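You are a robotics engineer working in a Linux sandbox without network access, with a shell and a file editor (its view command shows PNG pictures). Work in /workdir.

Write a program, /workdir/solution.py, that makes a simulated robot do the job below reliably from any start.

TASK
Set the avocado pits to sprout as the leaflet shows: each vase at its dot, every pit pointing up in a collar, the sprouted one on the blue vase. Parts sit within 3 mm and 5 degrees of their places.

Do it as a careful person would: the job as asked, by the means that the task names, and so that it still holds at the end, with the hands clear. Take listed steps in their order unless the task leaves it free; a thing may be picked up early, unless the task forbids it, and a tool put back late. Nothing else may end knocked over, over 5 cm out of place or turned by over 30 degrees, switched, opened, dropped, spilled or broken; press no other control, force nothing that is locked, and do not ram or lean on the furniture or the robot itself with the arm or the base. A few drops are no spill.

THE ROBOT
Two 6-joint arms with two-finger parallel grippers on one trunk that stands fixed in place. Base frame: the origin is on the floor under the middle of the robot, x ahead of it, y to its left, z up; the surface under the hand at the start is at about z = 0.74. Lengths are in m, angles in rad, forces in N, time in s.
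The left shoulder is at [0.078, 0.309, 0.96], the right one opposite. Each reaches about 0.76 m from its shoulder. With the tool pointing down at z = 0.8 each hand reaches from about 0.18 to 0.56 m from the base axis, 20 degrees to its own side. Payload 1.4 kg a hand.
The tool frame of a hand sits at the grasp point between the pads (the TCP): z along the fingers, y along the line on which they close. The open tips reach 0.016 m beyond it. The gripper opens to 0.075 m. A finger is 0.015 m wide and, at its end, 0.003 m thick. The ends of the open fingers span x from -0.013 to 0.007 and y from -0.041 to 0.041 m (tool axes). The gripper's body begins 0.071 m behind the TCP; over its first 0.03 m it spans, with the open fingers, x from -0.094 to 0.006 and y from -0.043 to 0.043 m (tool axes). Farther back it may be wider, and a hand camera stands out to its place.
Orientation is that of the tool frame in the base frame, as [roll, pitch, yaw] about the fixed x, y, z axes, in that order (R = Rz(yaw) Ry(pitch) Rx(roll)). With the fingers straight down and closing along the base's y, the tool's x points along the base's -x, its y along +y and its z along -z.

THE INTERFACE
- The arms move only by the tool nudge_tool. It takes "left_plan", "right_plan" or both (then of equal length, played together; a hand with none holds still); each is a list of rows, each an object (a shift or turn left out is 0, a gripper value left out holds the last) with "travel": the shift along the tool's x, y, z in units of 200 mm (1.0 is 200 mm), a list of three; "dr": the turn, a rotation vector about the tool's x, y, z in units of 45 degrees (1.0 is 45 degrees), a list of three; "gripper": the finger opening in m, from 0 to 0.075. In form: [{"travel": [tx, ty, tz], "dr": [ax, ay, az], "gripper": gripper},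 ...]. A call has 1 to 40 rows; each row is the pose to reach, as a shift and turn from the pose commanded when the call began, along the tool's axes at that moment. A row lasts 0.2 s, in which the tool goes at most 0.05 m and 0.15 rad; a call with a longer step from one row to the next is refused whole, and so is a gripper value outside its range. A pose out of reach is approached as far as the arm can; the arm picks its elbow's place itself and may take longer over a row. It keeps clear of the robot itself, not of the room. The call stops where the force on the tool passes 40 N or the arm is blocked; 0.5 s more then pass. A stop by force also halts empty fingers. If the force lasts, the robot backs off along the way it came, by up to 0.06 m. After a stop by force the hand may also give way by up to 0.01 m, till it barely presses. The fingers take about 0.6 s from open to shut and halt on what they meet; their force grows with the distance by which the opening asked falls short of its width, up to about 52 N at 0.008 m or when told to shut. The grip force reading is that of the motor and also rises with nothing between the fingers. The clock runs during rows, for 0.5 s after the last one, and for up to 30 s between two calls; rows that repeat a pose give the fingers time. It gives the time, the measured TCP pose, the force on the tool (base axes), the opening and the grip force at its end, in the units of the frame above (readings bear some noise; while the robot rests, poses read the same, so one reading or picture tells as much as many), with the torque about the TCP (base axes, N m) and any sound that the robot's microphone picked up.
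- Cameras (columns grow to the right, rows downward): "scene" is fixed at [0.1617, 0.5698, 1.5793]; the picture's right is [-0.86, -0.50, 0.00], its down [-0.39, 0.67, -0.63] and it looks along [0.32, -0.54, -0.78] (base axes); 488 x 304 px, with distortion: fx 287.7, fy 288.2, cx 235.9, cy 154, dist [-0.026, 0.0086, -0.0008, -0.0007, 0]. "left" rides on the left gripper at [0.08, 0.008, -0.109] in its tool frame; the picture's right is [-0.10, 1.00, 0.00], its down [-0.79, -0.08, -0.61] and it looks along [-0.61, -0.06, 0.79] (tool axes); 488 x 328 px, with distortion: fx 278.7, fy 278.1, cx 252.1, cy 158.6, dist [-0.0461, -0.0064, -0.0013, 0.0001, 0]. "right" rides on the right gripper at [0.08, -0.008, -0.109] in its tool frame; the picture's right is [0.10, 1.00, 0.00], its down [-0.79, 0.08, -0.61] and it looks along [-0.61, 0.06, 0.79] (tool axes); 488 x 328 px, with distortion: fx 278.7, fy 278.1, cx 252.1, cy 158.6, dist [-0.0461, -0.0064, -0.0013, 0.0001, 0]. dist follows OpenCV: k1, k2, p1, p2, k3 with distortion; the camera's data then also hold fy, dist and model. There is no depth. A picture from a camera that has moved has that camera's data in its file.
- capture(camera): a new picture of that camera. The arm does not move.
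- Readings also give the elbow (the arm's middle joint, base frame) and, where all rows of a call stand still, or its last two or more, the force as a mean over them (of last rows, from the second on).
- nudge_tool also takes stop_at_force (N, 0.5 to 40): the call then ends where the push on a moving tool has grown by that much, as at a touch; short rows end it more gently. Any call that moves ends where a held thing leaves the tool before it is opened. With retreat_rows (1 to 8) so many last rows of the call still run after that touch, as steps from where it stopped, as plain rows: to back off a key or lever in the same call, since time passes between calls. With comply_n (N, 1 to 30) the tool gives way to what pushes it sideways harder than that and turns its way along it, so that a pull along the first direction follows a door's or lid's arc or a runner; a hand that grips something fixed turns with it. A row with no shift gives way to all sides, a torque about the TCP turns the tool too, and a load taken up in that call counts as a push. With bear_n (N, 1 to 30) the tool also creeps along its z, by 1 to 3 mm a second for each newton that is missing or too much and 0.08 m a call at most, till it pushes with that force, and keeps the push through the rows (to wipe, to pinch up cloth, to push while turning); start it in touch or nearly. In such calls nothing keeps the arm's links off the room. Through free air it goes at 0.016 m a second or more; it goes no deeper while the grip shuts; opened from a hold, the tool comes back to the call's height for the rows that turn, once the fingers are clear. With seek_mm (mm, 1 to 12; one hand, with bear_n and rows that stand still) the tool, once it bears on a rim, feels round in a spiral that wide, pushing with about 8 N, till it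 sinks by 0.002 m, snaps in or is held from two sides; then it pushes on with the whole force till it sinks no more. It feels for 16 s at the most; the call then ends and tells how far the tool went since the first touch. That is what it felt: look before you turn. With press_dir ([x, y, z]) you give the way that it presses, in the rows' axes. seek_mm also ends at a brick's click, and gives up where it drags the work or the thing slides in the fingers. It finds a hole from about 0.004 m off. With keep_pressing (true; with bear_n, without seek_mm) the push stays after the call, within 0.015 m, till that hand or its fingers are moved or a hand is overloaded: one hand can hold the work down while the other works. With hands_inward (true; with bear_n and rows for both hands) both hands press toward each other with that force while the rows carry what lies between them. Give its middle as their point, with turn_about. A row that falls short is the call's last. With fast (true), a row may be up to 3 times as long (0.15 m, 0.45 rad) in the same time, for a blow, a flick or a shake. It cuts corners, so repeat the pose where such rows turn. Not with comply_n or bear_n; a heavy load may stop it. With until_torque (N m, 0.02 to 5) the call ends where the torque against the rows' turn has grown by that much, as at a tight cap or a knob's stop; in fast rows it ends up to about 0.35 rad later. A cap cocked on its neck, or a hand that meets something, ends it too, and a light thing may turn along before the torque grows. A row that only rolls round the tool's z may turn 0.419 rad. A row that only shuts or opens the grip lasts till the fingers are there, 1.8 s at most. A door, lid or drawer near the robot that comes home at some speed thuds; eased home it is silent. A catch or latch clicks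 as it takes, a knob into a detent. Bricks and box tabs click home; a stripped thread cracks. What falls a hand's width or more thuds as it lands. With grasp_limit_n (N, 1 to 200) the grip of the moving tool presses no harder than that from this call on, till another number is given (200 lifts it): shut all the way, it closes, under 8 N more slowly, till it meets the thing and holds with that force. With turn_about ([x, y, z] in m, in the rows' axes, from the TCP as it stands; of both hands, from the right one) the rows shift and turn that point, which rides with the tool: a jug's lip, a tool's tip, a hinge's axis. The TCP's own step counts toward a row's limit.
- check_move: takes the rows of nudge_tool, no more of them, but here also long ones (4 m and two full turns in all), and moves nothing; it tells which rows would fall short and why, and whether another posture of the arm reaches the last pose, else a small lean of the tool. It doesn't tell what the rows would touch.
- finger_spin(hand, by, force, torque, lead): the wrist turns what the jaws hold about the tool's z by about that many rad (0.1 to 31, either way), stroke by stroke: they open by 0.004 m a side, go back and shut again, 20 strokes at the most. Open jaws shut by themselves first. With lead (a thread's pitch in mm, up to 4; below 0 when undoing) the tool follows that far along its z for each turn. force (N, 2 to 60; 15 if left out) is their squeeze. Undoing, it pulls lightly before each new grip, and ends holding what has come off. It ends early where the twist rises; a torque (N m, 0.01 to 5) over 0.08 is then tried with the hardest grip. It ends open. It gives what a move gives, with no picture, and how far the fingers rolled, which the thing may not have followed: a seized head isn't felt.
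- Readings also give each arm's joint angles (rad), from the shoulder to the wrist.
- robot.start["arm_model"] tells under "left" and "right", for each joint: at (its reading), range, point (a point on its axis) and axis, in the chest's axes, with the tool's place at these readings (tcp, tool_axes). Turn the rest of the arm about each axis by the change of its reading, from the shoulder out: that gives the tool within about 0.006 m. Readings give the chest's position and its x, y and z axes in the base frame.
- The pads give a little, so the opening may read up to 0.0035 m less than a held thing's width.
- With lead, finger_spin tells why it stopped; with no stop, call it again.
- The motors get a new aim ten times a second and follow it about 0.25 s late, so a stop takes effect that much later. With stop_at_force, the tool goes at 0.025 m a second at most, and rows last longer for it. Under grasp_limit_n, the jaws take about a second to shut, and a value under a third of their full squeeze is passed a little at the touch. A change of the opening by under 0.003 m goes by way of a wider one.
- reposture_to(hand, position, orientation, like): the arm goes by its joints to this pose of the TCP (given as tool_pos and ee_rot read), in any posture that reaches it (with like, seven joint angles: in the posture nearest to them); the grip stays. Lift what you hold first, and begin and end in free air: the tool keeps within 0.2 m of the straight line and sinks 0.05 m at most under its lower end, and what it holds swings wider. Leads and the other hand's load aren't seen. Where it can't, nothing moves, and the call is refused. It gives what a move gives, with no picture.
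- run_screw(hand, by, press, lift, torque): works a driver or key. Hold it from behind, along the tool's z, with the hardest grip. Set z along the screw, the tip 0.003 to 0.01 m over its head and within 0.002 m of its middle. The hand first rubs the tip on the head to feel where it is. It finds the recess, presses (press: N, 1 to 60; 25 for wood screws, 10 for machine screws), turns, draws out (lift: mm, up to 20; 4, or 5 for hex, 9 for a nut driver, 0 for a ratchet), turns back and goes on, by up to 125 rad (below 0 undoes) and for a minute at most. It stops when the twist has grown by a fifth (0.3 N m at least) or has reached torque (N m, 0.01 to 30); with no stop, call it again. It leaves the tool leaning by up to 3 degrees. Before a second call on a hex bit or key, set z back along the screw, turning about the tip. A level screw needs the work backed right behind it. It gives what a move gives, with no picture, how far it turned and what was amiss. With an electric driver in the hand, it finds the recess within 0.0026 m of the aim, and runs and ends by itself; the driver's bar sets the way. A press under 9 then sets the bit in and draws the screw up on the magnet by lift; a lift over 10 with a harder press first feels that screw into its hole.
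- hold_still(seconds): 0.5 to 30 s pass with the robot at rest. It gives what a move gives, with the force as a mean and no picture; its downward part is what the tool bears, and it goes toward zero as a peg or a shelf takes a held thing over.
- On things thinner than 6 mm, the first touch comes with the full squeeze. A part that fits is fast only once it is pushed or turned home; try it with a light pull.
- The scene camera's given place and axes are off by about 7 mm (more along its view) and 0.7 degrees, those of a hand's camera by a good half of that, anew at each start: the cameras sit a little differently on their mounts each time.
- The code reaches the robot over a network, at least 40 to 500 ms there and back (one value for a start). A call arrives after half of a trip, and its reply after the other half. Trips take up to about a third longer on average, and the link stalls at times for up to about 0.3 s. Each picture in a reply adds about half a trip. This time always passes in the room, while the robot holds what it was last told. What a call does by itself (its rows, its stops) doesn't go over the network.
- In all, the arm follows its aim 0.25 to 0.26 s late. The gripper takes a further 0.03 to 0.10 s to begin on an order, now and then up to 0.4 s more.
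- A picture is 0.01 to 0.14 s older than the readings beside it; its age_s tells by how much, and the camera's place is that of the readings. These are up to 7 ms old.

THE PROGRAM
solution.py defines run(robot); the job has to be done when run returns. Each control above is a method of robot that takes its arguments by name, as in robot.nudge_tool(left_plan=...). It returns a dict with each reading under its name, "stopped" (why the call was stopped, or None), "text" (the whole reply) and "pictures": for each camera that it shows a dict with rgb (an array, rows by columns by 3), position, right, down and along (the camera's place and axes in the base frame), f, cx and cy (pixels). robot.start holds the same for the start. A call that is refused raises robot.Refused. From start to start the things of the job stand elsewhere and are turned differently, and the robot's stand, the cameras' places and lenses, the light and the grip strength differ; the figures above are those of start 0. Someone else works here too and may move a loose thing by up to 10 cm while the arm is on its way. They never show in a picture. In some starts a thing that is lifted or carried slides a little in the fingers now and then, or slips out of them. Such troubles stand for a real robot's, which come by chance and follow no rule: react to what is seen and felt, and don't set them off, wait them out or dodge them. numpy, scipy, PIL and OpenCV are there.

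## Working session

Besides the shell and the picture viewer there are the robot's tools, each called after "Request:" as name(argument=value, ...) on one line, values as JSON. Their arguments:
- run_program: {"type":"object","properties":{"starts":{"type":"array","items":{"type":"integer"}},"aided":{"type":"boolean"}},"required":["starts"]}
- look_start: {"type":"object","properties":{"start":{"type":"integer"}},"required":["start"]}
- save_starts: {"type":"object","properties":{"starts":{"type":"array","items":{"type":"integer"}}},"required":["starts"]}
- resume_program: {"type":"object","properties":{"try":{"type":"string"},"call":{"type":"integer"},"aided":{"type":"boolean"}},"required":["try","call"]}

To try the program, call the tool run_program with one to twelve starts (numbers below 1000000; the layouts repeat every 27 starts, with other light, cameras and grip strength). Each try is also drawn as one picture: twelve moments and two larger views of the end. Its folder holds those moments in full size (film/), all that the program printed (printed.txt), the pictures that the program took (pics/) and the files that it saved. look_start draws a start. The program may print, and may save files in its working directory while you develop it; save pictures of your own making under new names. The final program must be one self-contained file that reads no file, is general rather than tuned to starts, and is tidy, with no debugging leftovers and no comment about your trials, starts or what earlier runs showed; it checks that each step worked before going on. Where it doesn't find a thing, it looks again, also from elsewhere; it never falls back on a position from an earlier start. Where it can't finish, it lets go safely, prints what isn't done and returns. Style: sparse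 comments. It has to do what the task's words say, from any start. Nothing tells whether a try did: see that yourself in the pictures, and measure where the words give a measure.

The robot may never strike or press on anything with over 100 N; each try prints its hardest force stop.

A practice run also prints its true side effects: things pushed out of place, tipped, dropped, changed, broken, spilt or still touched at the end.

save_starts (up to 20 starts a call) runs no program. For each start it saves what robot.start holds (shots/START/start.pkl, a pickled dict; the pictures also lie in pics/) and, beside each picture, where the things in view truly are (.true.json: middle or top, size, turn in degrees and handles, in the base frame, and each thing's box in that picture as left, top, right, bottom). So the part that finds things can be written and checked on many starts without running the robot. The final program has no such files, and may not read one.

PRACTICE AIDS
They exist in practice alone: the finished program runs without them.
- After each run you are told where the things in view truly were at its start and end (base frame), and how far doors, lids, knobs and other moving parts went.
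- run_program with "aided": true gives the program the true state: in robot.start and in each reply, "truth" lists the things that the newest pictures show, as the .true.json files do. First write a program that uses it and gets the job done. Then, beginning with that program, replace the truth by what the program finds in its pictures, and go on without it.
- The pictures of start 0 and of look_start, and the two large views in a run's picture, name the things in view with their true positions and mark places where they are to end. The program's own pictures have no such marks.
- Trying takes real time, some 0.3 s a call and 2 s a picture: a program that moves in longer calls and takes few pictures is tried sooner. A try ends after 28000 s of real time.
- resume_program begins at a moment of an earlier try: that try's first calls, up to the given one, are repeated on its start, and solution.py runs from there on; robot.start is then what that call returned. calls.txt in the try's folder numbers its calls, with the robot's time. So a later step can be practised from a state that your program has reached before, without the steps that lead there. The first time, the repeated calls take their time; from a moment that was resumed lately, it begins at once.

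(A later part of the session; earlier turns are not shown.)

```bash
cd /workdir; ls; ls src; wc -l src/*.py solution.py; cat build.py; cat ed.py
```

```text
an1.pkl
an1.py
an10.py
an11.py
an12.py
an13.py
an14.py
an15.py
an16.py
an2.pkl
an2.py
an20.py
an21.py
an3.py
an4.py
an5.py
an6.py
an7.py
an8.py
an9.py
brief.sh
build.py
e1.py
e10.py
e2.py
e3.py
e4.py
e5.py
e6.py
e7.py
e8.py
e9.py
ed.py
exp1.py
fallback1.py
final.py
judge.py
main_dev.py
pics
runs
sheet.py
shots
solution.py
src
src_bak1
src_bak2
src_bak3
src_bak4
start0
t1.py
t10.py
t11.py
t12.py
t13.py
t14.py
t15.py
t16.py
t17.py
t18.py
t19.py
t2.py
t20.py
t21.py
t22.py
t23.py
t24.py
t25.py
t26.py
t27.py
t28.py
t3.py
t30.py
t31.py
t32.py
t33.py
t34.py
t35.py
t36.py
t37.py
t38.py
t4.py
t5.py
t6.py
t7.py
t8.py
t9.py
truths.txt
util.py
v
__pycache__
arm.py
bot0.py
calib.py
dev.py
exp.py
find.py
job.py
kin.py
parts.py
plan.py
scene.py
shapes.py
vision.py
watch.py
   141 src/arm.py
    31 src/bot0.py
   111 src/calib.py
    53 src/dev.py
    33 src/exp.py
   124 src/find.py
   289 src/job.py
   127 src/kin.py
   147 src/parts.py
   282 src/plan.py
   308 src/scene.py
   178 src/shapes.py
   253 src/vision.py
   237 src/watch.py
  2187 solution.py
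  4501 total
import re,sys
mods='kin vision shapes parts calib arm find plan scene watch job'.split()
head='''"""Sets avocado pits to sprout: three vases in the block, a collar on each, and a pit upright in each collar.

The hand cameras are calibrated on the fingers, the slate board and the block. Every part is found by fitting its
outline to pictures, measured again before it is taken and while it is held, and checked once it is in its seat.
"""
from contextlib import suppress
from functools import partial

import cv2
import numpy as np
from scipy.ndimage import distance_transform_edt, gaussian_filter1d, maximum_filter
from scipy.spatial.transform import Rotation
'''
titles=dict(kin='Geometry and kinematics',vision='Pictures and edge fitting',shapes='The gripper and the fixtures',parts='The parts',calib='Calibration',arm='Arm motion',find='Finding things in pictures',plan='Planning ways and grasps',scene='The scene',watch='Looking',job='The job')
out=[head]
for m in mods:
    L=[l for l in open(f'/workdir/src/{m}.py').read().split('\n') if not l.endswith('#dbg') and not re.match(r'(from \S+ )?import ',l)]
    body=re.sub(r'\n\n\n(    )',r'\n\n\1','\n'.join(L).strip('\n'))
    out.append('\n\n# ---- %s ----\n\n%s\n'%(titles[m],body))
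open(sys.argv[1] if sys.argv[1:] else '/workdir/solution.py','w').write(''.join(out))
def sub(f,a,b,c=1):
    f='/workdir/src/'+f+'.py'; s=open(f).read(); assert a in s,(f,a); open(f,'w').write(s.replace(a,b,c))
def cut(f,a,b,new=''):
    f='/workdir/src/'+f+'.py'; s=open(f).read(); i=s.index(a); j=s.index(b,i) if b else len(s); open(f,'w').write(s[:i]+new+s[j:])
```

```bash
cd /workdir; sed -n 1,520p solution.py
```

```text
"""Sets avocado pits to sprout: three vases in the block, a collar on each, and a pit upright in each collar.

The hand cameras are calibrated on the fingers, the slate board and the block. Every part is found by fitting its
outline to pictures, measured again before it is taken and while it is held, and checked once it is in its seat.
"""
from contextlib import suppress
from functools import partial

import cv2
import numpy as np
from scipy.ndimage import distance_transform_edt, gaussian_filter1d, maximum_filter
from scipy.spatial.transform import Rotation


# ---- Geometry and kinematics ----

HANDS = ('left', 'right')
SIDE = {'left': 1.0, 'right': -1.0}
UP = np.array([0.0, 0.0, 1.0])
WRIST_TO_TCP = np.array([0.044, 0.0, 0.1663])
UPPER, FORE, FORE_BEND, LINK = 0.264, np.hypot(0.06, 0.245), np.arctan2(0.06, 0.245), 0.074
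# The arm sways when its elbow is straighter than this.
LEAST_BEND = 0.24
Q_LOW = np.array([-2.5, -1.5, FORE_BEND, -1.536, -1.536, -2.059])
Q_HIGH = np.array([2.5, 2.05, 3.05, 1.536, 1.536, 2.059])


def unit(v):
    v = np.asarray(v, float)
    return v / (np.linalg.norm(v, axis=-1, keepdims=True) + 1e-12)


def rot(v):
    return Rotation.from_rotvec(np.asarray(v, float)).as_matrix()


def rotvec(R):
    return Rotation.from_matrix(R).as_rotvec()


def pose(R, p):
    T = np.zeros(np.broadcast_shapes(np.shape(R)[:-2], np.shape(p)[:-1]) + (4, 4))
    T[..., :3, :3], T[..., :3, 3], T[..., 3, 3] = R, p, 1
    return T


def inv(T):
    return pose(T[:3, :3].T, -T[:3, :3].T @ T[:3, 3])


def apply(T, pts):
    return np.asarray(pts, float) @ T[:3, :3].T + T[:3, 3]


def shifted(T, d):
    return pose(T[..., :3, :3], T[..., :3, 3] + d)


def turn_about(k, a):
    i, j = (k + 1) % 3, (k + 2) % 3
    R = np.zeros(np.shape(a) + (3, 3))
    R[..., k, k], R[..., i, i], R[..., j, j], R[..., j, i], R[..., i, j] = 1, np.cos(a), np.cos(a), np.sin(a), -np.sin(a)
    return R


rx, ry, rz = [partial(turn_about, k) for k in range(3)]


def angle(a, b):
    return np.arctan2(np.linalg.norm(np.cross(a, b), axis=-1), np.sum(np.multiply(a, b), -1))


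def between(A, B, n):
    """n poses on the straight way from A to B, ending at B."""
    t = np.arange(1, n + 1)[:, None] / n
    return pose(A[:3, :3] @ rot(t * rotvec(A[:3, :3].T @ B[:3, :3])), A[:3, 3] + t * (B[:3, 3] - A[:3, 3]))


def gap(A, B):
    """The shift and the turn from one pose to another."""
    return np.linalg.norm(B[:3, 3] - A[:3, 3]), np.linalg.norm(rotvec(A[:3, :3].T @ B[:3, :3]))


def arm_base(hand):
    return np.array([0.06, 0.3 * SIDE[hand], 0.96])


def joints_of(hand, read):
    """The six joint angles in a convention that is the same for both arms."""
    s = -SIDE[hand]
    return np.array([s * read[0], read[1], read[3], read[4], s * (read[5] - np.pi / 2), s * read[6]])


def chain(hand, q):
    """Joint points, joint axes and the tool pose; q may be a stack of postures."""
    q0, q1, q2, q3, q4, q5 = np.moveaxis(q, -1, 0)
    R0 = rz(q0)
    base = arm_base(hand) + 0 * R0[..., 0]
    shoulder = base + 0.02 * R0[..., 0]
    elbow = shoulder + R0 @ ry(q1) @ [0, 0, UPPER]
    knuckle = elbow + R0 @ ry(q1 + q2) @ [-0.06, 0, 0.245]
    R4 = R0 @ ry(q1 + q2 + q3)
    wrist = knuckle + R4[..., 2] * LINK
    R = R4 @ rx(q4) @ rz(q5)
    points = np.stack([base, shoulder, elbow, knuckle, wrist, wrist], -2)
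    axes = np.stack([R0[..., 2], R0[..., 1], R0[..., 1], R0[..., 1], R4[..., 0], R[..., 2]], -2)
    return points, axes, pose(R, wrist + R @ WRIST_TO_TCP)


def fk(hand, q):
    return chain(hand, q)[2]


def postures(hand, T):
    """Elbow-up joint angles for a stack of tool poses, and how far each lies inside the joints' ranges."""
    R = T[..., :3, :3]
    x, y, z = np.moveaxis(T[..., :3, 3] - R @ WRIST_TO_TCP - arm_base(hand), -1, 0)
    q0 = np.arctan2(y, x)
    M = rz(-q0) @ R
    q4 = -np.arcsin(np.clip(M[..., 1, 2], -1, 1))
    pitch = np.arctan2(M[..., 0, 2], M[..., 2, 2]) % (2 * np.pi)
    q5 = np.arctan2(M[..., 1, 0], M[..., 1, 1])
    r, z = np.hypot(x, y) - 0.02 - LINK * np.sin(pitch), z - LINK * np.cos(pitch)
    c = np.clip((r * r + z * z - UPPER ** 2 - FORE ** 2) / (2 * UPPER * FORE), -1, 1)
    bend = np.arccos(c)
    q1 = np.arctan2(r, z) - np.arctan2(FORE * np.sin(bend), UPPER + FORE * c)
    q2 = bend + FORE_BEND
    q = np.stack([q0, q1, q2, pitch - q1 - q2, q4, q5], -1)
    return q, np.minimum(q - Q_LOW, Q_HIGH - q)


def ik(hand, T):
    q, room = postures(hand, T)
    return q if room.min() > 1e-6 else None


def tool_axes(heading, lean, roll=0.0):
    """Tool orientation that leans from straight down toward a heading, then rolls about the fingers."""
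    return rz(heading) @ ry(np.pi - lean) @ rz(roll)


# ---- Pictures and edge fitting ----

RNG = np.random.default_rng(0)


def ramp(v, zero, one):
    return np.clip((v - zero) / (one - zero), 0, 1)


# By the logarithms of red over green, of green over blue, and of the brightness.
TINTS = {
    'slate': lambda a, b, light: ramp(a + b, 0.55, 0.35) * ramp(light, 0.6, 0.42),
    'stone': lambda a, b, light: ramp(light, 0.3, 0.55) * ramp(a + b, 0.12, 0.2) * ramp(a + b, 0.58, 0.46),
    'orange': lambda a, b, light: ramp(a, 0.34, 0.5),
    'green': lambda a, b, light: ramp(b - 2.2 * a, 0.18, 0.36) * ramp(b, 0.08, 0.2) * ramp(light, 0.7, 0.5),
    'blue': lambda a, b, light: ramp(0.4 * np.clip(a, 0, 0.15) - b, 0.04, 0.15),
    'collar': lambda a, b, light: ramp(light, 0.15, 0.4) * ramp(b, 0.22, 0.12),
    'pit': lambda a, b, light: ramp(a, 0.27, 0.37) * ramp(1.9 * a - b, 0.05, 0.15) * ramp(a, 0.6, 0.5),
}


def twist(x, centre=(0, 0, 0)):
    """The rigid motion that turns by x[:3] about a centre and shifts by x[3:]."""
    R = rot(x[:3])
    return pose(R, centre - R @ centre + x[3:])


def camera_pose(pic):
    u, _, vt = np.linalg.svd(np.array([pic['right'], pic['down'], pic['along']], float).T)
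    return pose(u @ vt, pic['position'])


class View:
    """A picture with its camera's pose, and the depth of the gripper where that hides the scene."""

    def __init__(self, pic, C):
        self.C = C
        self.focal = np.array([pic['f'], pic.get('fy', pic['f'])])
        self.middle = np.array([pic['cx'], pic['cy']])
        self.dist = np.array(pic.get('dist', np.zeros(5)), float)
        self.rgb = cv2.GaussianBlur(np.asarray(pic['rgb'], np.float32), (0, 0), 0.7)
        self.size = np.array(self.rgb.shape[1::-1])
        self.near = np.full(self.rgb.shape[:2], np.inf, np.float32)
        self.slate, self.tints = np.array([90.0, 87.0, 77.0]), {}

    def local_to_pixel(self, X):
        xy = X[..., :2] / np.maximum(X[..., 2:], 1e-3)
        x, y = xy[..., 0], xy[..., 1]
        k1, k2, p1, p2, _ = self.dist
        r = np.minimum(x * x + y * y, 2.0)
        d = 1 + k1 * r + k2 * r * r
        bent = [x * d + 2 * p1 * x * y + p2 * (r + 2 * x * x), y * d + p1 * (r + 2 * y * y) + 2 * p2 * x * y]
        return np.stack(bent, -1) * self.focal + self.middle

    def local(self, P):
        return (np.asarray(P) - self.C[:3, 3]) @ self.C[:3, :3]

    def project(self, P):
        return self.local_to_pixel(self.local(P))

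    def ray(self, uv):
        X = np.append((np.asarray(uv) - self.middle) / self.focal, 1.0)
        for _ in range(4):
            X[:2] += (uv - self.local_to_pixel(X)) / self.focal
        return unit(self.C[:3, :3] @ X)

    def sample(self, image, uv):
        uv = np.asarray(uv, np.float32)
        flat = uv.ndim == 2
        out = cv2.remap(image, uv[:, None] if flat else uv, None, cv2.INTER_LINEAR, borderMode=cv2.BORDER_REPLICATE)
        return out[:, 0] if flat else out

    def shows(self, P, border=2):
        X = self.local(P)
        uv = self.local_to_pixel(X)
        inside = (X[..., 2] > 0.03) & np.all((uv >= border) & (uv <= self.size - 1 - border), -1)
        ij = np.clip(np.round(uv), 0, self.size - 1).astype(int)
        return inside & (X[..., 2] < self.near[ij[..., 1], ij[..., 0]])

    def colour(self, name):
        """How much each pixel looks like a part, judged against the colour of the slate board."""
        if name not in self.tints:
            red, light, blue = np.moveaxis(np.log((self.rgb + 3) / (self.slate + 3)), 2, 0)
            self.tints[name] = TINTS[name](red - light, light - blue, light).astype(np.float32)
        return self.tints[name]

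    def balance(self, slate):
        self.slate, self.tints = slate, {}

    def hide(self, X):
        """Marks the surface through these points, given in the camera's frame, as hiding what is behind it."""
        ij = np.round(self.local_to_pixel(X)).astype(int)
        ok = (X[:, 2] > 0.02) & np.all((ij >= 0) & (ij < self.size), 1)
        self.near[:] = np.inf
        np.minimum.at(self.near, (ij[ok, 1], ij[ok, 0]), X[ok, 2])
        self.near = cv2.erode(self.near, np.ones((7, 7), np.uint8))


class Edges:
    """Points on a model's edges, each with the line across which its edge is sought in a view.

    P are the points, tangent the edges' directions. shade is +1 where the picture should get brighter toward
    `outward`, -1 where darker and 0 where unknown; tint weighs a colour map that should end at the edge;
    blur is over 1 for edges that are less sure than most.
    """

    def __init__(self, view, P, tangent, outward, shade=0.0, tint=0.0, colour=None, blur=1.0):
        keep = view.shows(P)
        self.view, self.colour, self.P = view, colour, P[keep]
        self.shade = np.broadcast_to(shade, len(P))[keep]
        self.tint = np.broadcast_to(tint, len(P))[keep]
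        self.blur = np.broadcast_to(blur, len(P))[keep]
        self.uv = view.project(self.P)
        flow = np.stack([view.project(self.P + 1e-5 * e) - self.uv for e in np.eye(3)], -1) / 1e-5
        along = unit(np.einsum('nij,nj->ni', flow, tangent[keep]))
        normal = np.stack([-along[:, 1], along[:, 0]], 1)
        pull = np.einsum('ni,nij->nj', normal, flow)
        sign = np.where(np.sum(pull * outward[keep], 1) < 0, -1.0, 1.0)[:, None]
        self.along, self.normal, self.pull = along, normal * sign, pull * sign
        self.J = None

    def moved_about(self, centre):
        """Pixels that each edge moves for a twist about the centre."""
        return np.hstack([np.cross(self.P - centre, self.pull), self.pull])

    def profiles(self, offsets):
        """Edge contrast, and the merit of an edge, at each offset along each line."""
        def read(image, across, aside=0.0):
            at = self.uv[:, None] + (offsets + across)[:, None] * self.normal[:, None] + aside * self.along[:, None]
            return self.view.sample(image, at)

        a, b, c, d = [read(self.view.rgb, i, j) for i in (-0.7, 0.7) for j in (-0.7, 0.7)]
        step, skew = (c + d - a - b) / 2, (b + d - a - c) / 2
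        contrast = np.linalg.norm(step, axis=2)
        light = np.linalg.norm(a + b + c + d, axis=2) / 4 + 40
        merit = np.maximum(contrast - np.linalg.norm(skew, axis=2) - 1, 0) / light
        merit = merit ** 2 / (merit ** 2 + 0.04 ** 2) * (1 + np.minimum(merit, 0.3)) / 1.3
        merit[step.sum(2) * self.shade[:, None] < 0] = 0
        if self.colour is not None:
            drop = read(self.colour, -2.0) - read(self.colour, 2.5)
            merit *= np.clip(1 + self.tint[:, None] * (drop - 0.3), 0, 1.5)
        return contrast, merit


def coarse_search(edges, cov, gap):
    """The step, within the Gaussian (gap, cov), that lays the edges best on the picture's."""
    J = np.vstack([e.J for e in edges])
    L = np.linalg.cholesky(cov)
    _, strength, basis = np.linalg.svd(J @ L / np.sqrt(len(J)), full_matrices=False)
    L = L @ basis[strength > 0.25].T
    A, start = J @ L, J @ gap
    spread = np.sqrt(np.mean(np.sum(A * A, 1)))
    if spread < 0.7:
        return gap
    reach = int(min(3.5 * spread + 4, 60))
    table = np.vstack([e.profiles(np.arange(-reach, reach + 1.0))[1] for e in edges])
    table -= np.median(table, axis=1, keepdims=True)
    sharpness = np.concatenate([1 / e.blur for e in edges])
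    table *= (sharpness / sharpness.mean())[:, None]
    rows = np.arange(len(J)) * table.shape[1]
    mean, root = np.zeros(A.shape[1]), 1.3 * np.eye(A.shape[1])
    for _ in range(9):
        blur = max(0.25 * np.sqrt(np.mean(np.sum((A @ root) ** 2, 1))), 0.7)
        soft = gaussian_filter1d(table, blur, axis=1, mode='constant').ravel() * np.sqrt(blur)
        Z = mean + RNG.standard_normal((1200, len(mean))) @ root.T
        at = np.clip(Z @ A.T + start + reach + 0.5, 0, 2 * reach).astype(int)
        score = soft[at + rows].mean(1) - 0.002 * np.sum(Z * Z, 1)
        best = Z[np.argsort(-score)[:50]]
        mean = best[:25].mean(0)
        root = np.linalg.cholesky(1.3 * np.cov(best.T).reshape(len(mean), -1) + 1e-9 * np.eye(len(mean)))
    return gap + L @ mean


def nearest_edges(e, window):
    """For each line the offset of the best edge near it, and that edge's merit."""
    offsets = np.arange(-2 * window - 0.5, 2 * window + 0.6, 0.5)
    contrast, merit = e.profiles(offsets)
    before, here, after = contrast[:, :-2], contrast[:, 1:-1], contrast[:, 2:]
    merit = merit[:, 1:-1] * ((here >= before) & (here > after))
    k = np.argmax(merit * np.exp(-0.5 * (offsets[1:-1] / window) ** 2), 1)
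    pick = np.arange(len(k)), k
    shift = 0.25 * (before[pick] - after[pick]) / np.minimum(before[pick] - 2 * here[pick] + after[pick], -1e-6)
    return offsets[k + 1] + np.clip(shift, -0.5, 0.5), np.minimum(merit[pick], 1)


class Fit:
    """Fits the parameters x of a model, known as a Gaussian, to pictures. model(x) gives a list of Edges."""

    def __init__(self, model, prior, cov, search=True):
        self.x, self.cov, self.support, self.count = prior.copy(), cov, 0.0, 0
        info = np.linalg.inv(cov)
        for stage, window in enumerate([None, 2.5, 1.5, 1.0, 1.0][0 if search else 1:]):
            edges = [e for e in model(self.x) if len(e.P)]
            self.count = sum(len(e.P) for e in edges)
            if self.count < 12:
                self.support = 0.0
                return
            if window is None:
                self.x = self.x + coarse_search(edges, cov, prior - self.x)
                continue
            J = np.vstack([e.J for e in edges])
            offset, merit = np.hstack([nearest_edges(e, window) for e in edges])
            blur, step = np.concatenate([e.blur for e in edges]), np.zeros(len(prior))
            for _ in range(4):
                miss = offset - J @ step
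                weight = merit / (1 + (miss / (0.45 * window * blur)) ** 2) ** 2 / 0.6 ** 2 / blur ** 3.5
                H = info + J.T @ (J * weight[:, None])
                step = np.linalg.solve(H, J.T @ (weight * offset) + info @ (prior - self.x))
            self.x, self.cov = self.x + step, np.linalg.inv(H)
            agree = np.minimum(merit / 0.5, 1) * np.exp(-0.5 * ((offset - J @ step) / 0.7) ** 2 / blur)
            self.support = float(agree.mean())
            self.edges, self.agree, self.miss = edges, agree, offset - J @ step


def polyline(points, spacing):
    """Points and tangents along a chain of straight pieces."""
    P, tangent = [], []
    for a, b in zip(np.asarray(points, float)[:-1], np.asarray(points, float)[1:]):
        n = max(int(round(np.linalg.norm(b - a) / spacing)), 1)
        P.append(a + (b - a) * (np.arange(n)[:, None] + 0.5) / n)
        tangent.append(np.tile(unit(b - a), (n, 1)))
    return np.vstack(P), np.vstack(tangent)


def circle(n):
    """Radial and tangent directions round the z axis."""
    a = (np.arange(n) + 0.5) * 2 * np.pi / n
    return np.c_[np.cos(a), np.sin(a), 0 * a], np.c_[-np.sin(a), np.cos(a), 0 * a]


def fit_solid(solid, views, sd, others=(), frame=np.eye(3)):
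    """Fits a solid's pose. sd holds the expected turns about, and shifts along, the frame's axes."""
    centre, n = solid.centre, len(views)
    to_world = np.kron(np.eye(2), frame)

    def model(x):
        out = []
        for k, view in enumerate(views):
            own, swell = slice(6 + 4 * k, 9 + 4 * k), 9 + 4 * k
            e = solid.moved(shifted(twist(to_world @ x[:6], centre), x[own])).edges(view, others)
            e.J = np.zeros((len(e.P), len(x)))
            e.J[:, :6], e.J[:, own], e.J[:, swell] = e.moved_about(centre) @ to_world, e.pull, e.blur > 1
            e.uv = e.uv + x[swell] * e.J[:, swell, None] * e.normal
            out.append(e)
        return out

    # Several views never agree exactly, so each may shift a little by itself, and its blurred edges may swell.
    spread = np.append(sd, np.tile([0.0006 if n > 1 else 1e-5] * 3 + [0.7], n))
    fit = Fit(model, np.zeros(len(spread)), np.diag(spread ** 2))
    fit.solid = solid.moved(twist(to_world @ fit.x[:6], centre))
    return fit


# ---- The gripper and the fixtures ----

TABLE_Z, BOARD_Z, BLOCK_Z = 0.740, 0.752, 0.782
BOARD_SIZE, BLOCK_SIZE = np.array([0.66, 0.30, 0.012]), np.array([0.29, 0.084, 0.03])
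SOCKET_PITCH, SOCKET_RADIUS, SOCKET_DEPTH = 0.095, 0.0244, 0.018
LEAFLET_SIZE, LEAFLET_LEAN = np.array([0.42, 0.3, 0.006]), np.radians(30)
OPEN = 0.075

# A finger by its height along the tool's z: its back edge's x and its thickness.
FINGER_Z = np.array([-0.055, -0.046, -0.033, -0.020, -0.013, 0.0, 0.016])
FINGER_BACK = np.array([-0.094, -0.094, -0.060, -0.038, -0.029, -0.016, -0.001])
FINGER_THICK = np.array([0.024, 0.021, 0.015, 0.010, 0.007, 0.005, 0.003])
FINGER_FRONT = 0.008


def nominal_mount(hand):
    s = SIDE[hand]
    z = unit([-0.608, -0.0597 * s, 0.7917])
    x = np.array([-0.0977 * s, 0.9952, 0.0])
    x = unit(x - z * (x @ z))
    return pose(np.c_[x, np.cross(z, x), z], [0.08, 0.008 * s, -0.109])


def finger_outline(width):
    """The fingers' edges that the hand camera sees against the room, in the tool frame."""
    pieces = [([(7.9, 1.3, 16), (8.2, 6.5, -13.5), (8.2, 19.2, -44)], 1)]
    if width > 0.03:
        pieces.append(([(0, -0.7, 15), (-14.7, -0.8, 0), (-32.9, 0.4, -20)], -1))
    out = []
    for side in (1, -1):
        for points, facing in pieces:
            P, tangent = polyline((np.array(points) / 1000 + [0, width / 2, 0]) * [1, side, 1], 0.0025)
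            out.append((P, tangent, np.tile([0.0, side * facing, 0.0], (len(P), 1))))
        tip = [[0.0065, side * (width / 2 + 0.0005), 0.016]] * 2
        out.append((np.array(tip), np.array([[0, 1.0, 0]] * 2), np.array([UP] * 2)))
    return [np.vstack(column) for column in zip(*out)]


def finger_skin(spacing):
    """Points on the inner, front and outer faces of the finger on the +y side, when shut."""
    P = []
    for z in np.append(np.arange(FINGER_Z[0], FINGER_Z[-1], spacing), FINGER_Z[-1]):
        back, thick = np.interp(z, FINGER_Z, FINGER_BACK), np.interp(z, FINGER_Z, FINGER_THICK)
        ring = [(back, 0, z), (FINGER_FRONT, 0, z), (FINGER_FRONT, thick, z), (back, 0.8 * thick, z)]
        P += [polyline(ring, spacing)[0], ring]
    return np.vstack(P)


FINE_FINGER = finger_skin(0.001)
PALM_FACE = np.array([(x, y, z) for y in np.arange(-0.05, 0.05, 0.0007) for x, z in
                      [(0.006, z) for z in np.arange(-0.09, -0.053, 0.0007)] +
                      [(x, -0.055) for x in np.arange(-0.012, 0.006, 0.0007)]])
FINGER_ROOT = np.array([(x, y, z) for y in np.arange(0, 0.025, 0.0007) for x, z in
                        [(x, -0.062) for x in np.arange(-0.05, 0.008, 0.0007)] +
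                        [(0.008, z) for z in np.arange(-0.062, -0.04, 0.0007)]])


def gripper_skin(width):
    finger = np.vstack([FINE_FINGER, FINGER_ROOT]) + [0, width / 2, 0]
    return np.vstack([finger, finger * [1, -1, 1], PALM_FACE])


class Box:
    tint = None

    def __init__(self, T, size):
        self.T, self.size = T, np.asarray(size, float)

    centre = property(lambda self: self.T[:3, 3])
    bound = property(lambda self: np.linalg.norm(self.size) / 2)

    def moved(self, T):
        return type(self)(T @ self.T, self.size)

    def local(self, P):
        return (P - self.centre) @ self.T[:3, :3]

    def distance(self, P):
        d = np.abs(self.local(P)) - self.size / 2
        return np.linalg.norm(np.maximum(d, 0), axis=-1) + np.minimum(d.max(-1), 0)

    def sides(self, trim, spacing):
        """Points, tangents and outward directions along each edge of the top."""
        a, b, c = self.size / 2
        for normal, half, reach in [((1, 0, 0), b, a), ((-1, 0, 0), b, a), ((0, 1, 0), a, b), ((0, -1, 0), a, b)]:
            middle, along = np.array(normal) * reach + c * UP, np.cross(UP, normal) * (half - trim)
            P, tangent = polyline(apply(self.T, [middle - along, middle + along]), spacing)
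            yield P, tangent, np.tile(self.T[:3, :3] @ normal, (len(P), 1))

    def edges(self, view, others=()):
        eye = view.C[:3, 3]
        P, tangent, outward, shade = [np.concatenate(column) for column in zip(*self.outline(eye))]
        free = view.shows(P)
        free[free] = in_sight(P[free], eye, others, 0.002)
        colour = view.colour(self.tint) if self.tint else None
        return Edges(view, P[free], tangent[free], outward[free], shade[free], 3.0, colour)


class Board(Box):
    tint = 'slate'

    @classmethod
    def at(cls, place):
        return cls(pose(rz(place[2]), [place[0], place[1], BOARD_Z - BOARD_SIZE[2] / 2]), BOARD_SIZE)

    def outline(self, eye):
        for P, tangent, outward in self.sides(0.02, 0.012):
            facing = (eye - P[0]) @ outward[0] > 0
            yield P - facing * self.size[2] * UP, tangent, outward, np.ones(len(P))


class Block(Box):
    """The vase block. Like the board's, its x axis runs from the robot's right to its left."""

    @classmethod
    def at(cls, place):
        return cls(pose(rz(place[2]), [place[0], place[1], BLOCK_Z - BLOCK_SIZE[2] / 2]), BLOCK_SIZE)

    def socket(self, k):
        return apply(self.T, [k * SOCKET_PITCH, 0, self.size[2] / 2 - SOCKET_DEPTH])

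    def distance(self, P):
        X = self.local(P)
        off = X[..., 0] - SOCKET_PITCH * np.clip(np.round(X[..., 0] / SOCKET_PITCH), -1, 1)
        hollow = np.minimum(SOCKET_RADIUS - np.hypot(off, X[..., 1]), X[..., 2] - self.size[2] / 2 + SOCKET_DEPTH)
        return np.maximum(super().distance(P), hollow)
```

```bash
cd /workdir; sed -n 520,1000p solution.py
```

```text
        return np.maximum(super().distance(P), hollow)

    def outline(self, eye):
        above = self.local(eye)[2] > self.size[2] / 2 + 0.008
        for P, tangent, outward in self.sides(0.003, 0.007):
            if above or (eye - P[0]) @ outward[0] > 0:
                yield P, tangent, outward, np.zeros(len(P))
        radial, tangent = [v @ self.T[:3, :3].T for v in circle(32)]
        for k in (-1, 0, 1) if above else ():
            rim = self.socket(k) + SOCKET_DEPTH * self.T[:3, 2] + SOCKET_RADIUS * radial
            yield rim, tangent, radial, np.ones(len(rim))


class Leaflet(Box):
    @classmethod
    def at(cls, place):
        """The card whose lower edge has its middle at x, y and runs along the yaw."""
        R = rz(place[2]) @ rx(LEAFLET_LEAN - np.pi / 2)
        centre = np.array([place[0], place[1], TABLE_Z]) + R @ [0, -0.158, -LEAFLET_SIZE[2] / 2]
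        return cls(pose(R, centre), LEAFLET_SIZE)

    def outline(self, eye):
        for P, tangent, outward in self.sides(0.005, 0.01):
            yield P, tangent, outward, np.zeros(len(P))

    def hides(self, P):
        """Whether a point is behind the card, where its white stand is."""
        x, _, z = self.local(P)
        return abs(x) < self.size[0] / 2 + 0.02 and z < -0.03

    def crossed(self, eye, P):
        """Which sight lines through these points meet the card."""
        a, b = self.local(eye), self.local(P)
        reach = a[2] / (a[2] - b[..., 2:] + 1e-9)
        return (reach[..., 0] > 0) & np.all(np.abs(a + reach * (b - a))[..., :2] < self.size[:2] / 2 + 0.006, -1)


SIGHT_STEPS = np.concatenate([np.arange(0.002, 0.07, 0.002), np.arange(0.07, 0.4, 0.008)])


def in_sight(P, eye, solids, margin=0.0):
    """Which points the eye sees past the solids."""
    way = unit(eye - P)
    free = np.ones(len(P), bool)
    for solid in solids:
        to = solid.centre - P
        near = np.flatnonzero(free & (np.linalg.norm(np.cross(to, way), axis=1) < solid.bound + 0.003))
        if len(near):
            far = np.minimum(SIGHT_STEPS, np.linalg.norm(eye - P[near], axis=1, keepdims=True))
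            depth = solid.distance(P[near, None] + far[..., None] * way[near, None])
            free[near] = np.all(depth > np.minimum(margin, 0.1 * far - 0.0006), axis=1)
    return free


# ---- The parts ----

def upright(axis):
    """A rotation whose z is the axis."""
    return rot(np.cross(UP, axis) * angle(UP, axis) / max(np.hypot(*axis[:2]), 1e-9) if axis[2] > -0.99999 else
               [np.pi, 0, 0])


class Shape:
    """A body of revolution. Profiles are (radius, height over the foot) in mm: up the outside, down the inside.

    rings are the creases that show as edges: radius, height, and the shade toward the outside (see Edges).
    """
    CELL, PAD = 0.0005, 0.03

    def __init__(self, kind, tint, outside, inside=(), rings=(), extra=()):
        self.kind, self.tint = kind, tint
        self.outside = np.array(outside, float) / 1000
        self.radius, self.height = self.outside.max(0)
        self.rings = [(r / 1000, z / 1000, shade) for r, z, shade in rings]
        self.profile = np.array([*outside, *extra, *inside], float) / 1000
        self.top = self.profile[:, 1].max()
        self.body = self.distance_table(np.array([*outside, *inside], float) / 1000)
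        self.table = self.distance_table(self.profile) if len(extra) else self.body
        flat = np.c_[self.outside[:, 0], 0 * self.outside[:, 0], self.outside[:, 1]]
        P = polyline(flat, 0.0002)[0][:, ::2]
        self.curve = gaussian_filter1d(P, 1.2, axis=0, mode='nearest')
        slope = unit(np.gradient(gaussian_filter1d(P, 6.0 if kind == 'pit' else 1.5, axis=0, mode='nearest'), axis=0))
        self.normals = np.c_[slope[:, 1], -slope[:, 0]]
        self.skin = np.vstack([circle(max(int(r / 0.0012), 6))[0] * r + z * UP for r, z in
                               [*self.outside[1:-1:3 if kind == 'pit' else 1], *P[::45], *np.array(extra).reshape(-1, 2) / 1000]])

    def width(self, z):
        return 2 * float(np.interp(z, self.outside[:, 1], self.outside[:, 0]))

    def distance_table(self, profile):
        ring = np.vstack([profile, profile[::-1] * [-1, 1]])
        mask = np.zeros(np.round(np.array([self.top + 2 * self.PAD, 4 * self.PAD]) / self.CELL * 4).astype(int), np.uint8)
        cv2.fillPoly(mask, [np.round((ring + [2 * self.PAD, self.PAD]) / self.CELL * 4).astype(np.int32)], 1)
        field = np.where(mask, 1 - distance_transform_edt(mask), distance_transform_edt(1 - mask)) * self.CELL / 4
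        return field[::4, mask.shape[1] // 2::4].astype(np.float32)

    def distance(self, r, z, table):
        i, j = (z + self.PAD) / self.CELL, r / self.CELL
        a, b = np.clip(i, 0, table.shape[0] - 1), np.minimum(j, table.shape[1] - 1)
        near = table[(a + 0.5).astype(int), (b + 0.5).astype(int)]
        return near + 0.9 * self.CELL * np.hypot(i - a, j - b)

    def outline(self, eye, spacing):
        """Points, tangents, outward directions, shades and tints of the edges seen from an eye, in the shape's frame."""
        (r, z), (nr, nz) = self.curve.T, self.normals.T
        reach, turn = max(np.hypot(*eye[:2]), 1e-6), rz(np.arctan2(eye[1], eye[0]))
        cos = (nr * r - nz * (eye[2] - z)) / (np.maximum(nr, 1e-6) * reach)
        out = []
        live = (np.minimum(cos[:-1], cos[1:]) < 1) & (np.maximum(cos[:-1], cos[1:]) > -1)
        for run in np.split(np.arange(len(live)), np.flatnonzero(np.diff(live)) + 1):
            if not live[run[0]]:
                continue
            k = np.arange(run[0], run[-1] + 2)
            phi = np.arccos(np.clip(cos[k], -1, 1))
            length = np.append(0, np.cumsum(np.sqrt(np.diff(r[k]) ** 2 + np.diff(z[k]) ** 2 + (r[k][1:] * np.diff(phi)) ** 2)))
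            at = np.arange(spacing / 2, length[-1], spacing)
            a, R, Z, NR, NZ = [np.interp(at, length, v) for v in (phi, r[k], z[k], nr[k], nz[k])]
            for c, s in ((np.cos(a), np.sin(a)), (np.cos(a), -np.sin(a))):
                P, outward = np.c_[R * c, R * s, Z] @ turn.T, np.c_[NR * c, NR * s, NZ] @ turn.T
                out.append((P, unit(np.cross(outward, eye - P)), outward, np.zeros(len(P)), np.full(len(P), 0.6)))
        rim = np.vstack([np.ones((1, 3))] + [o[0] for o in out])
        for R, Z, shade in self.rings:
            radial, tangent = circle(int(2 * np.pi * R / spacing))
            P = radial * R + Z * UP
            fresh = np.linalg.norm(P[:, None] - rim, axis=2).min(1) > 0.7 * spacing
            out.append((P[fresh], tangent[fresh], radial[fresh], np.full(fresh.sum(), shade), np.zeros(fresh.sum())))
        return [np.concatenate(column) for column in zip(*out)]


class Body:
    """A shape at a place: T has its origin at the foot and its z along the axis."""

    def __init__(self, shape, T):
        self.shape, self.T = shape, T

    foot = property(lambda self: self.T[:3, 3])
    axis = property(lambda self: self.T[:3, 2])
    centre = property(lambda self: self.foot + self.axis * self.shape.height / 2)
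    bound = property(lambda self: np.hypot(self.shape.radius, self.shape.top - self.shape.height / 2))
    tilt = property(lambda self: angle(self.axis, UP))

    def moved(self, T):
        return Body(self.shape, T @ self.T)

    def distance(self, P, bare=False):
        d = P - self.foot
        z = d @ self.axis
        r = np.sqrt(np.maximum(np.einsum('...i,...i->...', d, d) - z * z, 0))
        return self.shape.distance(r, z, self.shape.body if bare else self.shape.table)

    def unhidden(self, P, eye):
        past = P[:, None] + unit(eye - P)[:, None] * np.arange(0.002, self.shape.height + 0.02, 0.002)[:, None]
        return self.distance(past, True).min(1) > -0.0006

    def edges(self, view, others=()):
        eye, R = view.C[:3, 3], self.T[:3, :3]
        spacing = np.linalg.norm(eye - self.centre) / (130 if self.shape.kind == 'pit' else 70)
        X, tangent, outward, shade, tint = self.shape.outline(apply(inv(self.T), eye), spacing)
        P = apply(self.T, X)
        free = view.shows(P) & self.unhidden(P, eye)
        free[free] = in_sight(P[free], eye, others, 0.001)
        # The glaze mirrors the table along a vase's flanks, which blurs them and makes them seem thinner.
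        flank = (self.shape.kind == 'vase') & (X[:, 2] > 0.0015) & (X[:, 2] < self.shape.height - 0.001)
        belly = flank & (X[:, 2] < self.shape.height - 0.028)
        P = apply(self.T, X - (0.0003 * flank + 0.0002 * belly)[:, None] * outward)
        return Edges(view, P[free], tangent[free] @ R.T, outward[free] @ R.T, shade[free], tint[free],
                     view.colour(self.shape.tint), (1 + 0.1 * flank + 1.4 * belly)[free])

    def showing(self, view, others=()):
        """The share of the near side that the view can see, and how much of that has the right colour."""
        eye, P = view.C[:3, 3], apply(self.T, self.shape.skin)
        P = P[self.distance(P + 0.004 * unit(eye - P), True) > 0.001]
        P = P[self.unhidden(P, eye) & (self.distance(P, True) < 0.001)]
        seen = P[view.shows(P)]
        seen = seen[in_sight(seen, eye, others, 0.001)]
        if len(seen) < 3:
            return 0.0, 0.0
        return len(seen) / len(P), float(view.sample(view.colour(self.shape.tint), view.project(seen)).mean())


def vase_shape(tint, h):
    lip = h - 0.5
    outside = [(0, 0), (22.8, 0), (23.5, 0.7), (23.5, h - 28), (20.7, h - 18), (19.3, h - 10), (19.5, lip), (16.5, lip)]
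    return Shape('vase', tint, outside, [(16.5, h - 10), (20.5, h - 28), (20.5, 4), (0, 4)],
                 [(19.5, lip, 0), (16.5, lip, 1)])


def pit_shape(extra=()):
    c = np.cos(np.linspace(0, np.pi, 34))
    return Shape('pit', 'pit', np.c_[np.sqrt(1 - c * c) * np.polyval([1.35, -0.4, 3.77, 17.45], c), 22.25 * (1 - c)], extra=extra)


SHAPES = {
    'orange': vase_shape('orange', 70), 'green': vase_shape('green', 90), 'blue': vase_shape('blue', 110),
    'collar': Shape('collar', 'collar', [(0, 0), (14, 0), (14, 9), (27.2, 16), (27.2, 26), (23.4, 26)],
                    [(11.4, 14), (11.4, 0.2), (0, 0.2)], [(27.2, 26, 0), (23.4, 26, 0)]),
    'pit': pit_shape(),
    'sprout': pit_shape([(3, 44.5), (5, 70), (13, 78), (13, 86), (0, 86)]),
}
STAND = Shape('stand', None, [(0, 0), (15.5, 0), (15.5, 10), (11.5, 10)], [(11.5, 0.2), (0, 0.2)])


# ---- Calibration ----

MOUNT_SD = np.array([0.006, 0.006, 0.006, 0.003, 0.003, 0.006])
# An arm's errors: its foot's twist, the joints' zeros, their sag under load, the waist's play, the flange's twist.
FOOT, ZERO, SAG, PLAY, FLANGE = slice(0, 6), slice(6, 12), slice(12, 16), 16, slice(17, 23)
ERROR_SD = np.array([0.005] * 3 + [0.004] * 3 + [0.008] * 3 + [0.03] * 3 + [0.0005, 0.0005, 0.003, 0.003] + [0.001] +
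                    [0.004] * 3 + [0.001] * 3)
ERROR_MEAN = np.zeros(23)
ERROR_MEAN[SAG], ERROR_MEAN[PLAY] = [0.0007, 0.0005, 0.006, 0.006], -0.002
SLOP_SD = np.array([0.0008] * 3 + [0.0003] * 3)


def gravity_torques(hand, q):
    points, axes, T = chain(hand, q)
    masses = np.array([0, 1.3, 1.0, 0.45, 0.35, 0.7])
    places = np.vstack([(points[:-1] + points[1:]) / 2, apply(T, [-0.04, 0, -0.1])])
    return np.array([np.cross(masses[j:] @ (places[j:] - points[j]), -9.8 * UP) @ axes[j] for j in range(1, 5)])


def true_tool(hand, errors, q, swing=0.0):
    """Where the tool really is at the joint readings q; swing is the way that the waist last turned."""
    bent = q + errors[ZERO]
    bent[1:5] += errors[SAG] * gravity_torques(hand, q)
    bent[0] += errors[PLAY] * swing
    return twist(errors[FOOT], arm_base(hand)) @ fk(hand, bent) @ twist(errors[FLANGE])


def find_mount(hand, shots):
    """The camera's pose on the tool, from the fingers' outlines in its views."""
    views = [(View(shot.pic, np.eye(4)), shot.width) for shot in shots]

    def model(x):
        out = []
        for view, width in views:
            view.C = nominal_mount(hand) @ twist(x)
            e = Edges(view, *finger_outline(width), shade=1.0)
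            e.J = -e.moved_about(view.C[:3, 3]) @ np.kron(np.eye(2), view.C[:3, :3])
            out.append(e)
        return out

    fit = max((Fit(model, np.zeros(6), np.diag(MOUNT_SD ** 2)) for _ in range(3)), key=lambda f: f.support)
    return nominal_mount(hand) @ twist(fit.x), fit.support


class Calibration:
    """Both arms' errors, estimated together with the places of the board and the block."""
    BOARD, BLOCK = slice(46, 49), slice(49, 52)

    def __init__(self, mounts, board):
        self.mounts, self.with_block = mounts, False
        self.x = np.concatenate([ERROR_MEAN, ERROR_MEAN, board, board])
        self.cov = np.diag(np.concatenate([ERROR_SD, ERROR_SD, [0.025, 0.025, 0.06], [0.005, 0.005, 0.03]]) ** 2)

    board = property(lambda self: Board.at(self.x[self.BOARD]))
    block = property(lambda self: Block.at(self.x[self.BLOCK]))

    @staticmethod
    def span(hand):
        return slice(0, 23) if hand == 'left' else slice(23, 46)

    def errors(self, hand):
        return self.x[self.span(hand)]

    def add_block(self, place):
        self.x[self.BLOCK], self.with_block = place, True
        self.cov[:49, :49] *= 4

    def camera(self, view, errors):
        return true_tool(view.hand, errors, view.q, view.swing) @ self.mounts[view.hand]

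    def fit(self, view, others=()):
        span = self.span(view.hand)
        prior = np.append(self.x, np.zeros(6))
        cov = np.diag(np.append(np.zeros(52), SLOP_SD ** 2))
        cov[:52, :52] = self.cov
        C, *moved = [self.camera(view, self.x[span] + 1e-5 * e) for e in np.eye(24, 23, -1)]
        A = np.array([np.append(rotvec(M[:3, :3] @ C[:3, :3].T), M[:3, 3] - C[:3, 3]) for M in moved]).T / 1e-5

        def model(x):
            C = self.camera(view, x[span])
            view.C = twist(x[52:], C[:3, 3]) @ C
            slabs = [Board.at(x[self.BOARD]), Block.at(x[self.BLOCK])][:1 + self.with_block]
            out = [slab.edges(view, [*slabs[k + 1:], *others]) for k, slab in enumerate(slabs)]
            for e, slab, own in zip(out, slabs, (self.BOARD, self.BLOCK)):
                e.J = np.zeros((len(e.P), 58))
                e.J[:, 52:] = -e.moved_about(C[:3, 3])
                e.J[:, span] = e.J[:, 52:] @ A
                e.J[:, own] = e.moved_about(slab.centre)[:, [3, 4, 2]]
            return out

        best = None
        for _ in range(4):
            fit = Fit(model, prior, cov)
            if best is None or fit.support > best.support:
                best = fit
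            if best.support > 0.72:
                break
        model(best.x)
        return best

    def learn(self, views, others=()):
        """Takes in each view that fits, and gives how well they fit."""
        supports = []
        for view in views:
            fit = self.fit(view, others)
            supports.append(fit.support)
            if fit.support > 0.5:
                self.x, self.cov = fit.x[:52], fit.cov[:52, :52]
        for view in views:
            view.C = self.camera(view, self.errors(view.hand))
        return np.array(supports)


# ---- Arm motion ----

class Arm:
    """One arm, moved in terms of where its tool really is."""

    def __init__(self, robot, hand):
        self.robot, self.hand = robot, hand
        self.errors, self.mount, self.slate = ERROR_MEAN.copy(), nominal_mount(hand), None
        self.q, self.swing, self.stopped = joints_of(hand, robot.start[hand + '_joint angles']), 0.0, None
        self.note(robot.start)
        self.aim, self.lag = self.read, np.zeros(6)

    def note(self, reply):
        hand, waist = self.hand, self.q[0]
        self.q = joints_of(hand, reply[hand + '_joint angles'])
        self.read = pose(Rotation.from_euler('xyz', reply[hand + '_ee_rot']).as_matrix(), reply[hand + '_tool_pos'])
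        exact = ik(hand, self.read)
        if exact is not None and np.abs(exact - self.q).max() < 0.002:
            self.q = (self.q + exact) / 2
        self.swing = np.clip(self.swing + (self.q[0] - waist) / max(-self.errors[PLAY], 1e-4), -1, 1)
        self.width = reply[hand + '_width']
        self.force = np.array(reply.get(hand + '_mean force', reply[hand + '_contact_force']))

    @property
    def tool(self):
        return true_tool(self.hand, self.errors, self.q, self.swing)

    def joints_for(self, T):
        """The joint readings at which the tool really is at T."""
        q = postures(self.hand, T)[0]
        turn = q[0] - postures(self.hand, self.tool)[0][0]
        swing = np.sign(turn) if abs(turn) > 0.0006 else self.swing
        for _ in range(3):
            q = postures(self.hand, fk(self.hand, q) @ inv(true_tool(self.hand, self.errors, q, swing)) @ T)[0]
        return np.clip(q + max(FORE_BEND + LEAST_BEND - q[2], 0) * np.array([0, -0.5, 1, -0.5, 0, 0]), Q_LOW, Q_HIGH)

    def send(self, aims, opening=None, **options):
        """Plays a list of commanded poses; False if the robot stopped on the way."""
        for first in range(0, len(aims), 40):
            rows = []
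            for T in aims[first:first + 40]:
                D = inv(self.aim) @ T
                rows.append({'travel': (D[:3, 3] / 0.2).tolist(), 'dr': (rotvec(D[:3, :3]) / (np.pi / 4)).tolist()})
                if opening is not None:
                    rows[-1]['gripper'] = float(opening)
            reply = self.robot.nudge_tool(**{self.hand + '_plan': rows}, **options)
            self.note(reply)
            self.stopped = reply['stopped'] or ('fell short' if 'out of reach' in reply['text'] else None)
            self.aim = self.read if self.stopped else T
            self.lag += 0.35 * (np.append(rotvec(self.read[:3, :3] @ self.aim[:3, :3].T), (self.read - self.aim)[:3, 3]) - self.lag)
            if self.stopped:
                return False
        return True

    def travel(self, poses, opening=None, pace=1.0):
        """Goes through tool poses, by the joints."""
        way = [postures(self.hand, self.aim)[0], *map(self.joints_for, poses)]
        aims = []
        for a, b in zip(way[:-1], way[1:]):
            shift, turn = gap(fk(self.hand, a), fk(self.hand, b))
            n = int(max(np.abs(b - a).max() / 0.08, shift / 0.025 / pace, turn / 0.08)) + 2
            while True:
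                part = fk(self.hand, a + (b - a) * (1 - np.cos(np.linspace(0, np.pi, n + 1)))[:, None] / 2)
                if np.all(np.array([gap(A, B) for A, B in zip(part[:-1], part[1:])]) < [0.045, 0.14]):
                    break
                n += 2
            aims += list(part[1:])
        if not self.send(aims + aims[-1:], opening):
            return False
        if gap(self.read, self.aim)[0] > 0.006:
            self.send([self.aim] * 5)
        held_back = np.linalg.norm(np.maximum((self.read - self.aim)[:3, 3], [-1, -1, 0])) > 0.011
        if held_back:
            self.send(aims[::-1][:8] + aims[::-1][:8][-1:] * 4)
            self.aim = self.read if gap(self.read, self.aim)[0] > 0.009 else self.aim
        return not held_back

    def glide(self, aim, step=0.008, **options):
        """Goes straight to a commanded pose."""
        shift, turn = gap(self.aim, aim)
        return self.send([*between(self.aim, aim, int(max(shift / step, turn / 0.05)) + 1), aim], **options)

    def move(self, T, **options):
        """Takes the tool straight to T, allowing for the way that it has lately trailed its command."""
        aim = fk(self.hand, self.joints_for(T)) @ inv(fk(self.hand, self.q)) @ self.read
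        return self.glide(pose(rot(-self.lag[:3]) @ aim[:3, :3], aim[:3, 3] - self.lag[3:]), **options)

    def settle(self, T, within, **options):
        """Moves to T, and again while the joints' friction leaves the tool short of it."""
        for _ in range(7):
            if gap(self.tool, T)[0] < within and gap(self.tool, T)[1] < 0.008:
                break
            if not self.move(T, **options):
                return False
        return True

    def lower(self, T, stage):
        """Lowers the tool to T in stages, righting its course at each, till it rests; gives the height that is left."""
        stalls, above = 0, self.tool[2, 3] - T[2, 3]
        while above > 0.0004 and stalls < 2:
            step, before = min(stage, above), above
            free = self.move(shifted(T, (above - step) * UP), stop_at_force=12)
            above = self.tool[2, 3] - T[2, 3]
            stalls += 2 * (not free) + (before - above < 0.35 * step)
        return above

    def alight(self, T):
        """Comes straight down on T without pressing, anew if it lands to one side; gives the height that is left."""
        for _ in range(5):
            self.settle(shifted(T, 0.0025 * UP), 0.0008)
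            self.glide(shifted(self.aim, (T - self.tool)[2, 3] * UP), 0.001, stop_at_force=12)
            miss = (self.tool - T)[:3, 3]
            if np.hypot(*miss[:2]) < 0.001 and miss[2] < 0.001:
                break
        return miss[2]

    def grip(self, opening, **options):
        return self.send([self.aim] * 3, opening, **options)

    def look(self):
        return self.view(self.robot.capture(camera=self.hand)['pictures'][self.hand])

    def view(self, pic):
        view = View(pic, self.tool @ self.mount)
        view.pic, view.hand, view.q, view.swing, view.width = pic, self.hand, self.q, self.swing, self.width
        self.prepare(view)
        return view

    def prepare(self, view):
        view.hide(apply(inv(self.mount), gripper_skin(view.width)))
        if self.slate is not None:
            view.balance(self.slate)


# ---- Finding things in pictures ----

def ground_grid(x, y, step, z):
    X, Y = np.meshgrid(np.arange(*x, step), np.arange(*y, step), indexing='ij')
    return np.stack([X, Y, np.full_like(X, z)], -1)


def best_places(field, grid, stencil, yaws, count):
    """Where and at which yaw a stencil, a function of its own x and y, matches a top-down map best."""
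    step = grid[1, 0, 0] - grid[0, 0, 0]
    u = np.arange(-round(0.4 / step), round(0.4 / step) + 1) * step
    U = np.stack([*np.meshgrid(u, u, indexing='ij'), np.zeros((len(u), len(u)))], -1)
    scores = np.array([cv2.filter2D(field.astype(np.float32), -1, stencil(*np.moveaxis(U @ rz(yaw), 2, 0)[:2])
                                    .astype(np.float32), borderType=cv2.BORDER_CONSTANT) for yaw in yaws])
    peaks = np.argwhere(scores == maximum_filter(scores, 9))
    peaks = peaks[np.argsort(-scores[tuple(peaks.T)])[:count]]
    return [np.array([*grid[i, j, :2], yaws[k]]) for k, i, j in peaks]


def rectangle_stencil(size, band):
    def stencil(x, y):
        out = np.maximum(np.abs(x) - size[0] / 2, np.abs(y) - size[1] / 2)
        return 1.0 * ((out < 0) & (out > -band)) - 1.0 * ((out >= 0) & (out < band))
    return stencil


def top_down(views, grid, name):
    """For each point how much the views show it in a colour, from -1 to 1; 0 where none shows it."""
    seen = [view.shows(grid) for view in views]
    values = [(2 * view.sample(view.colour(name), view.project(grid)) - 1) * mask for view, mask in zip(views, seen)]
    return np.sum(values, 0) / np.maximum(np.sum(seen, 0), 1)
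```

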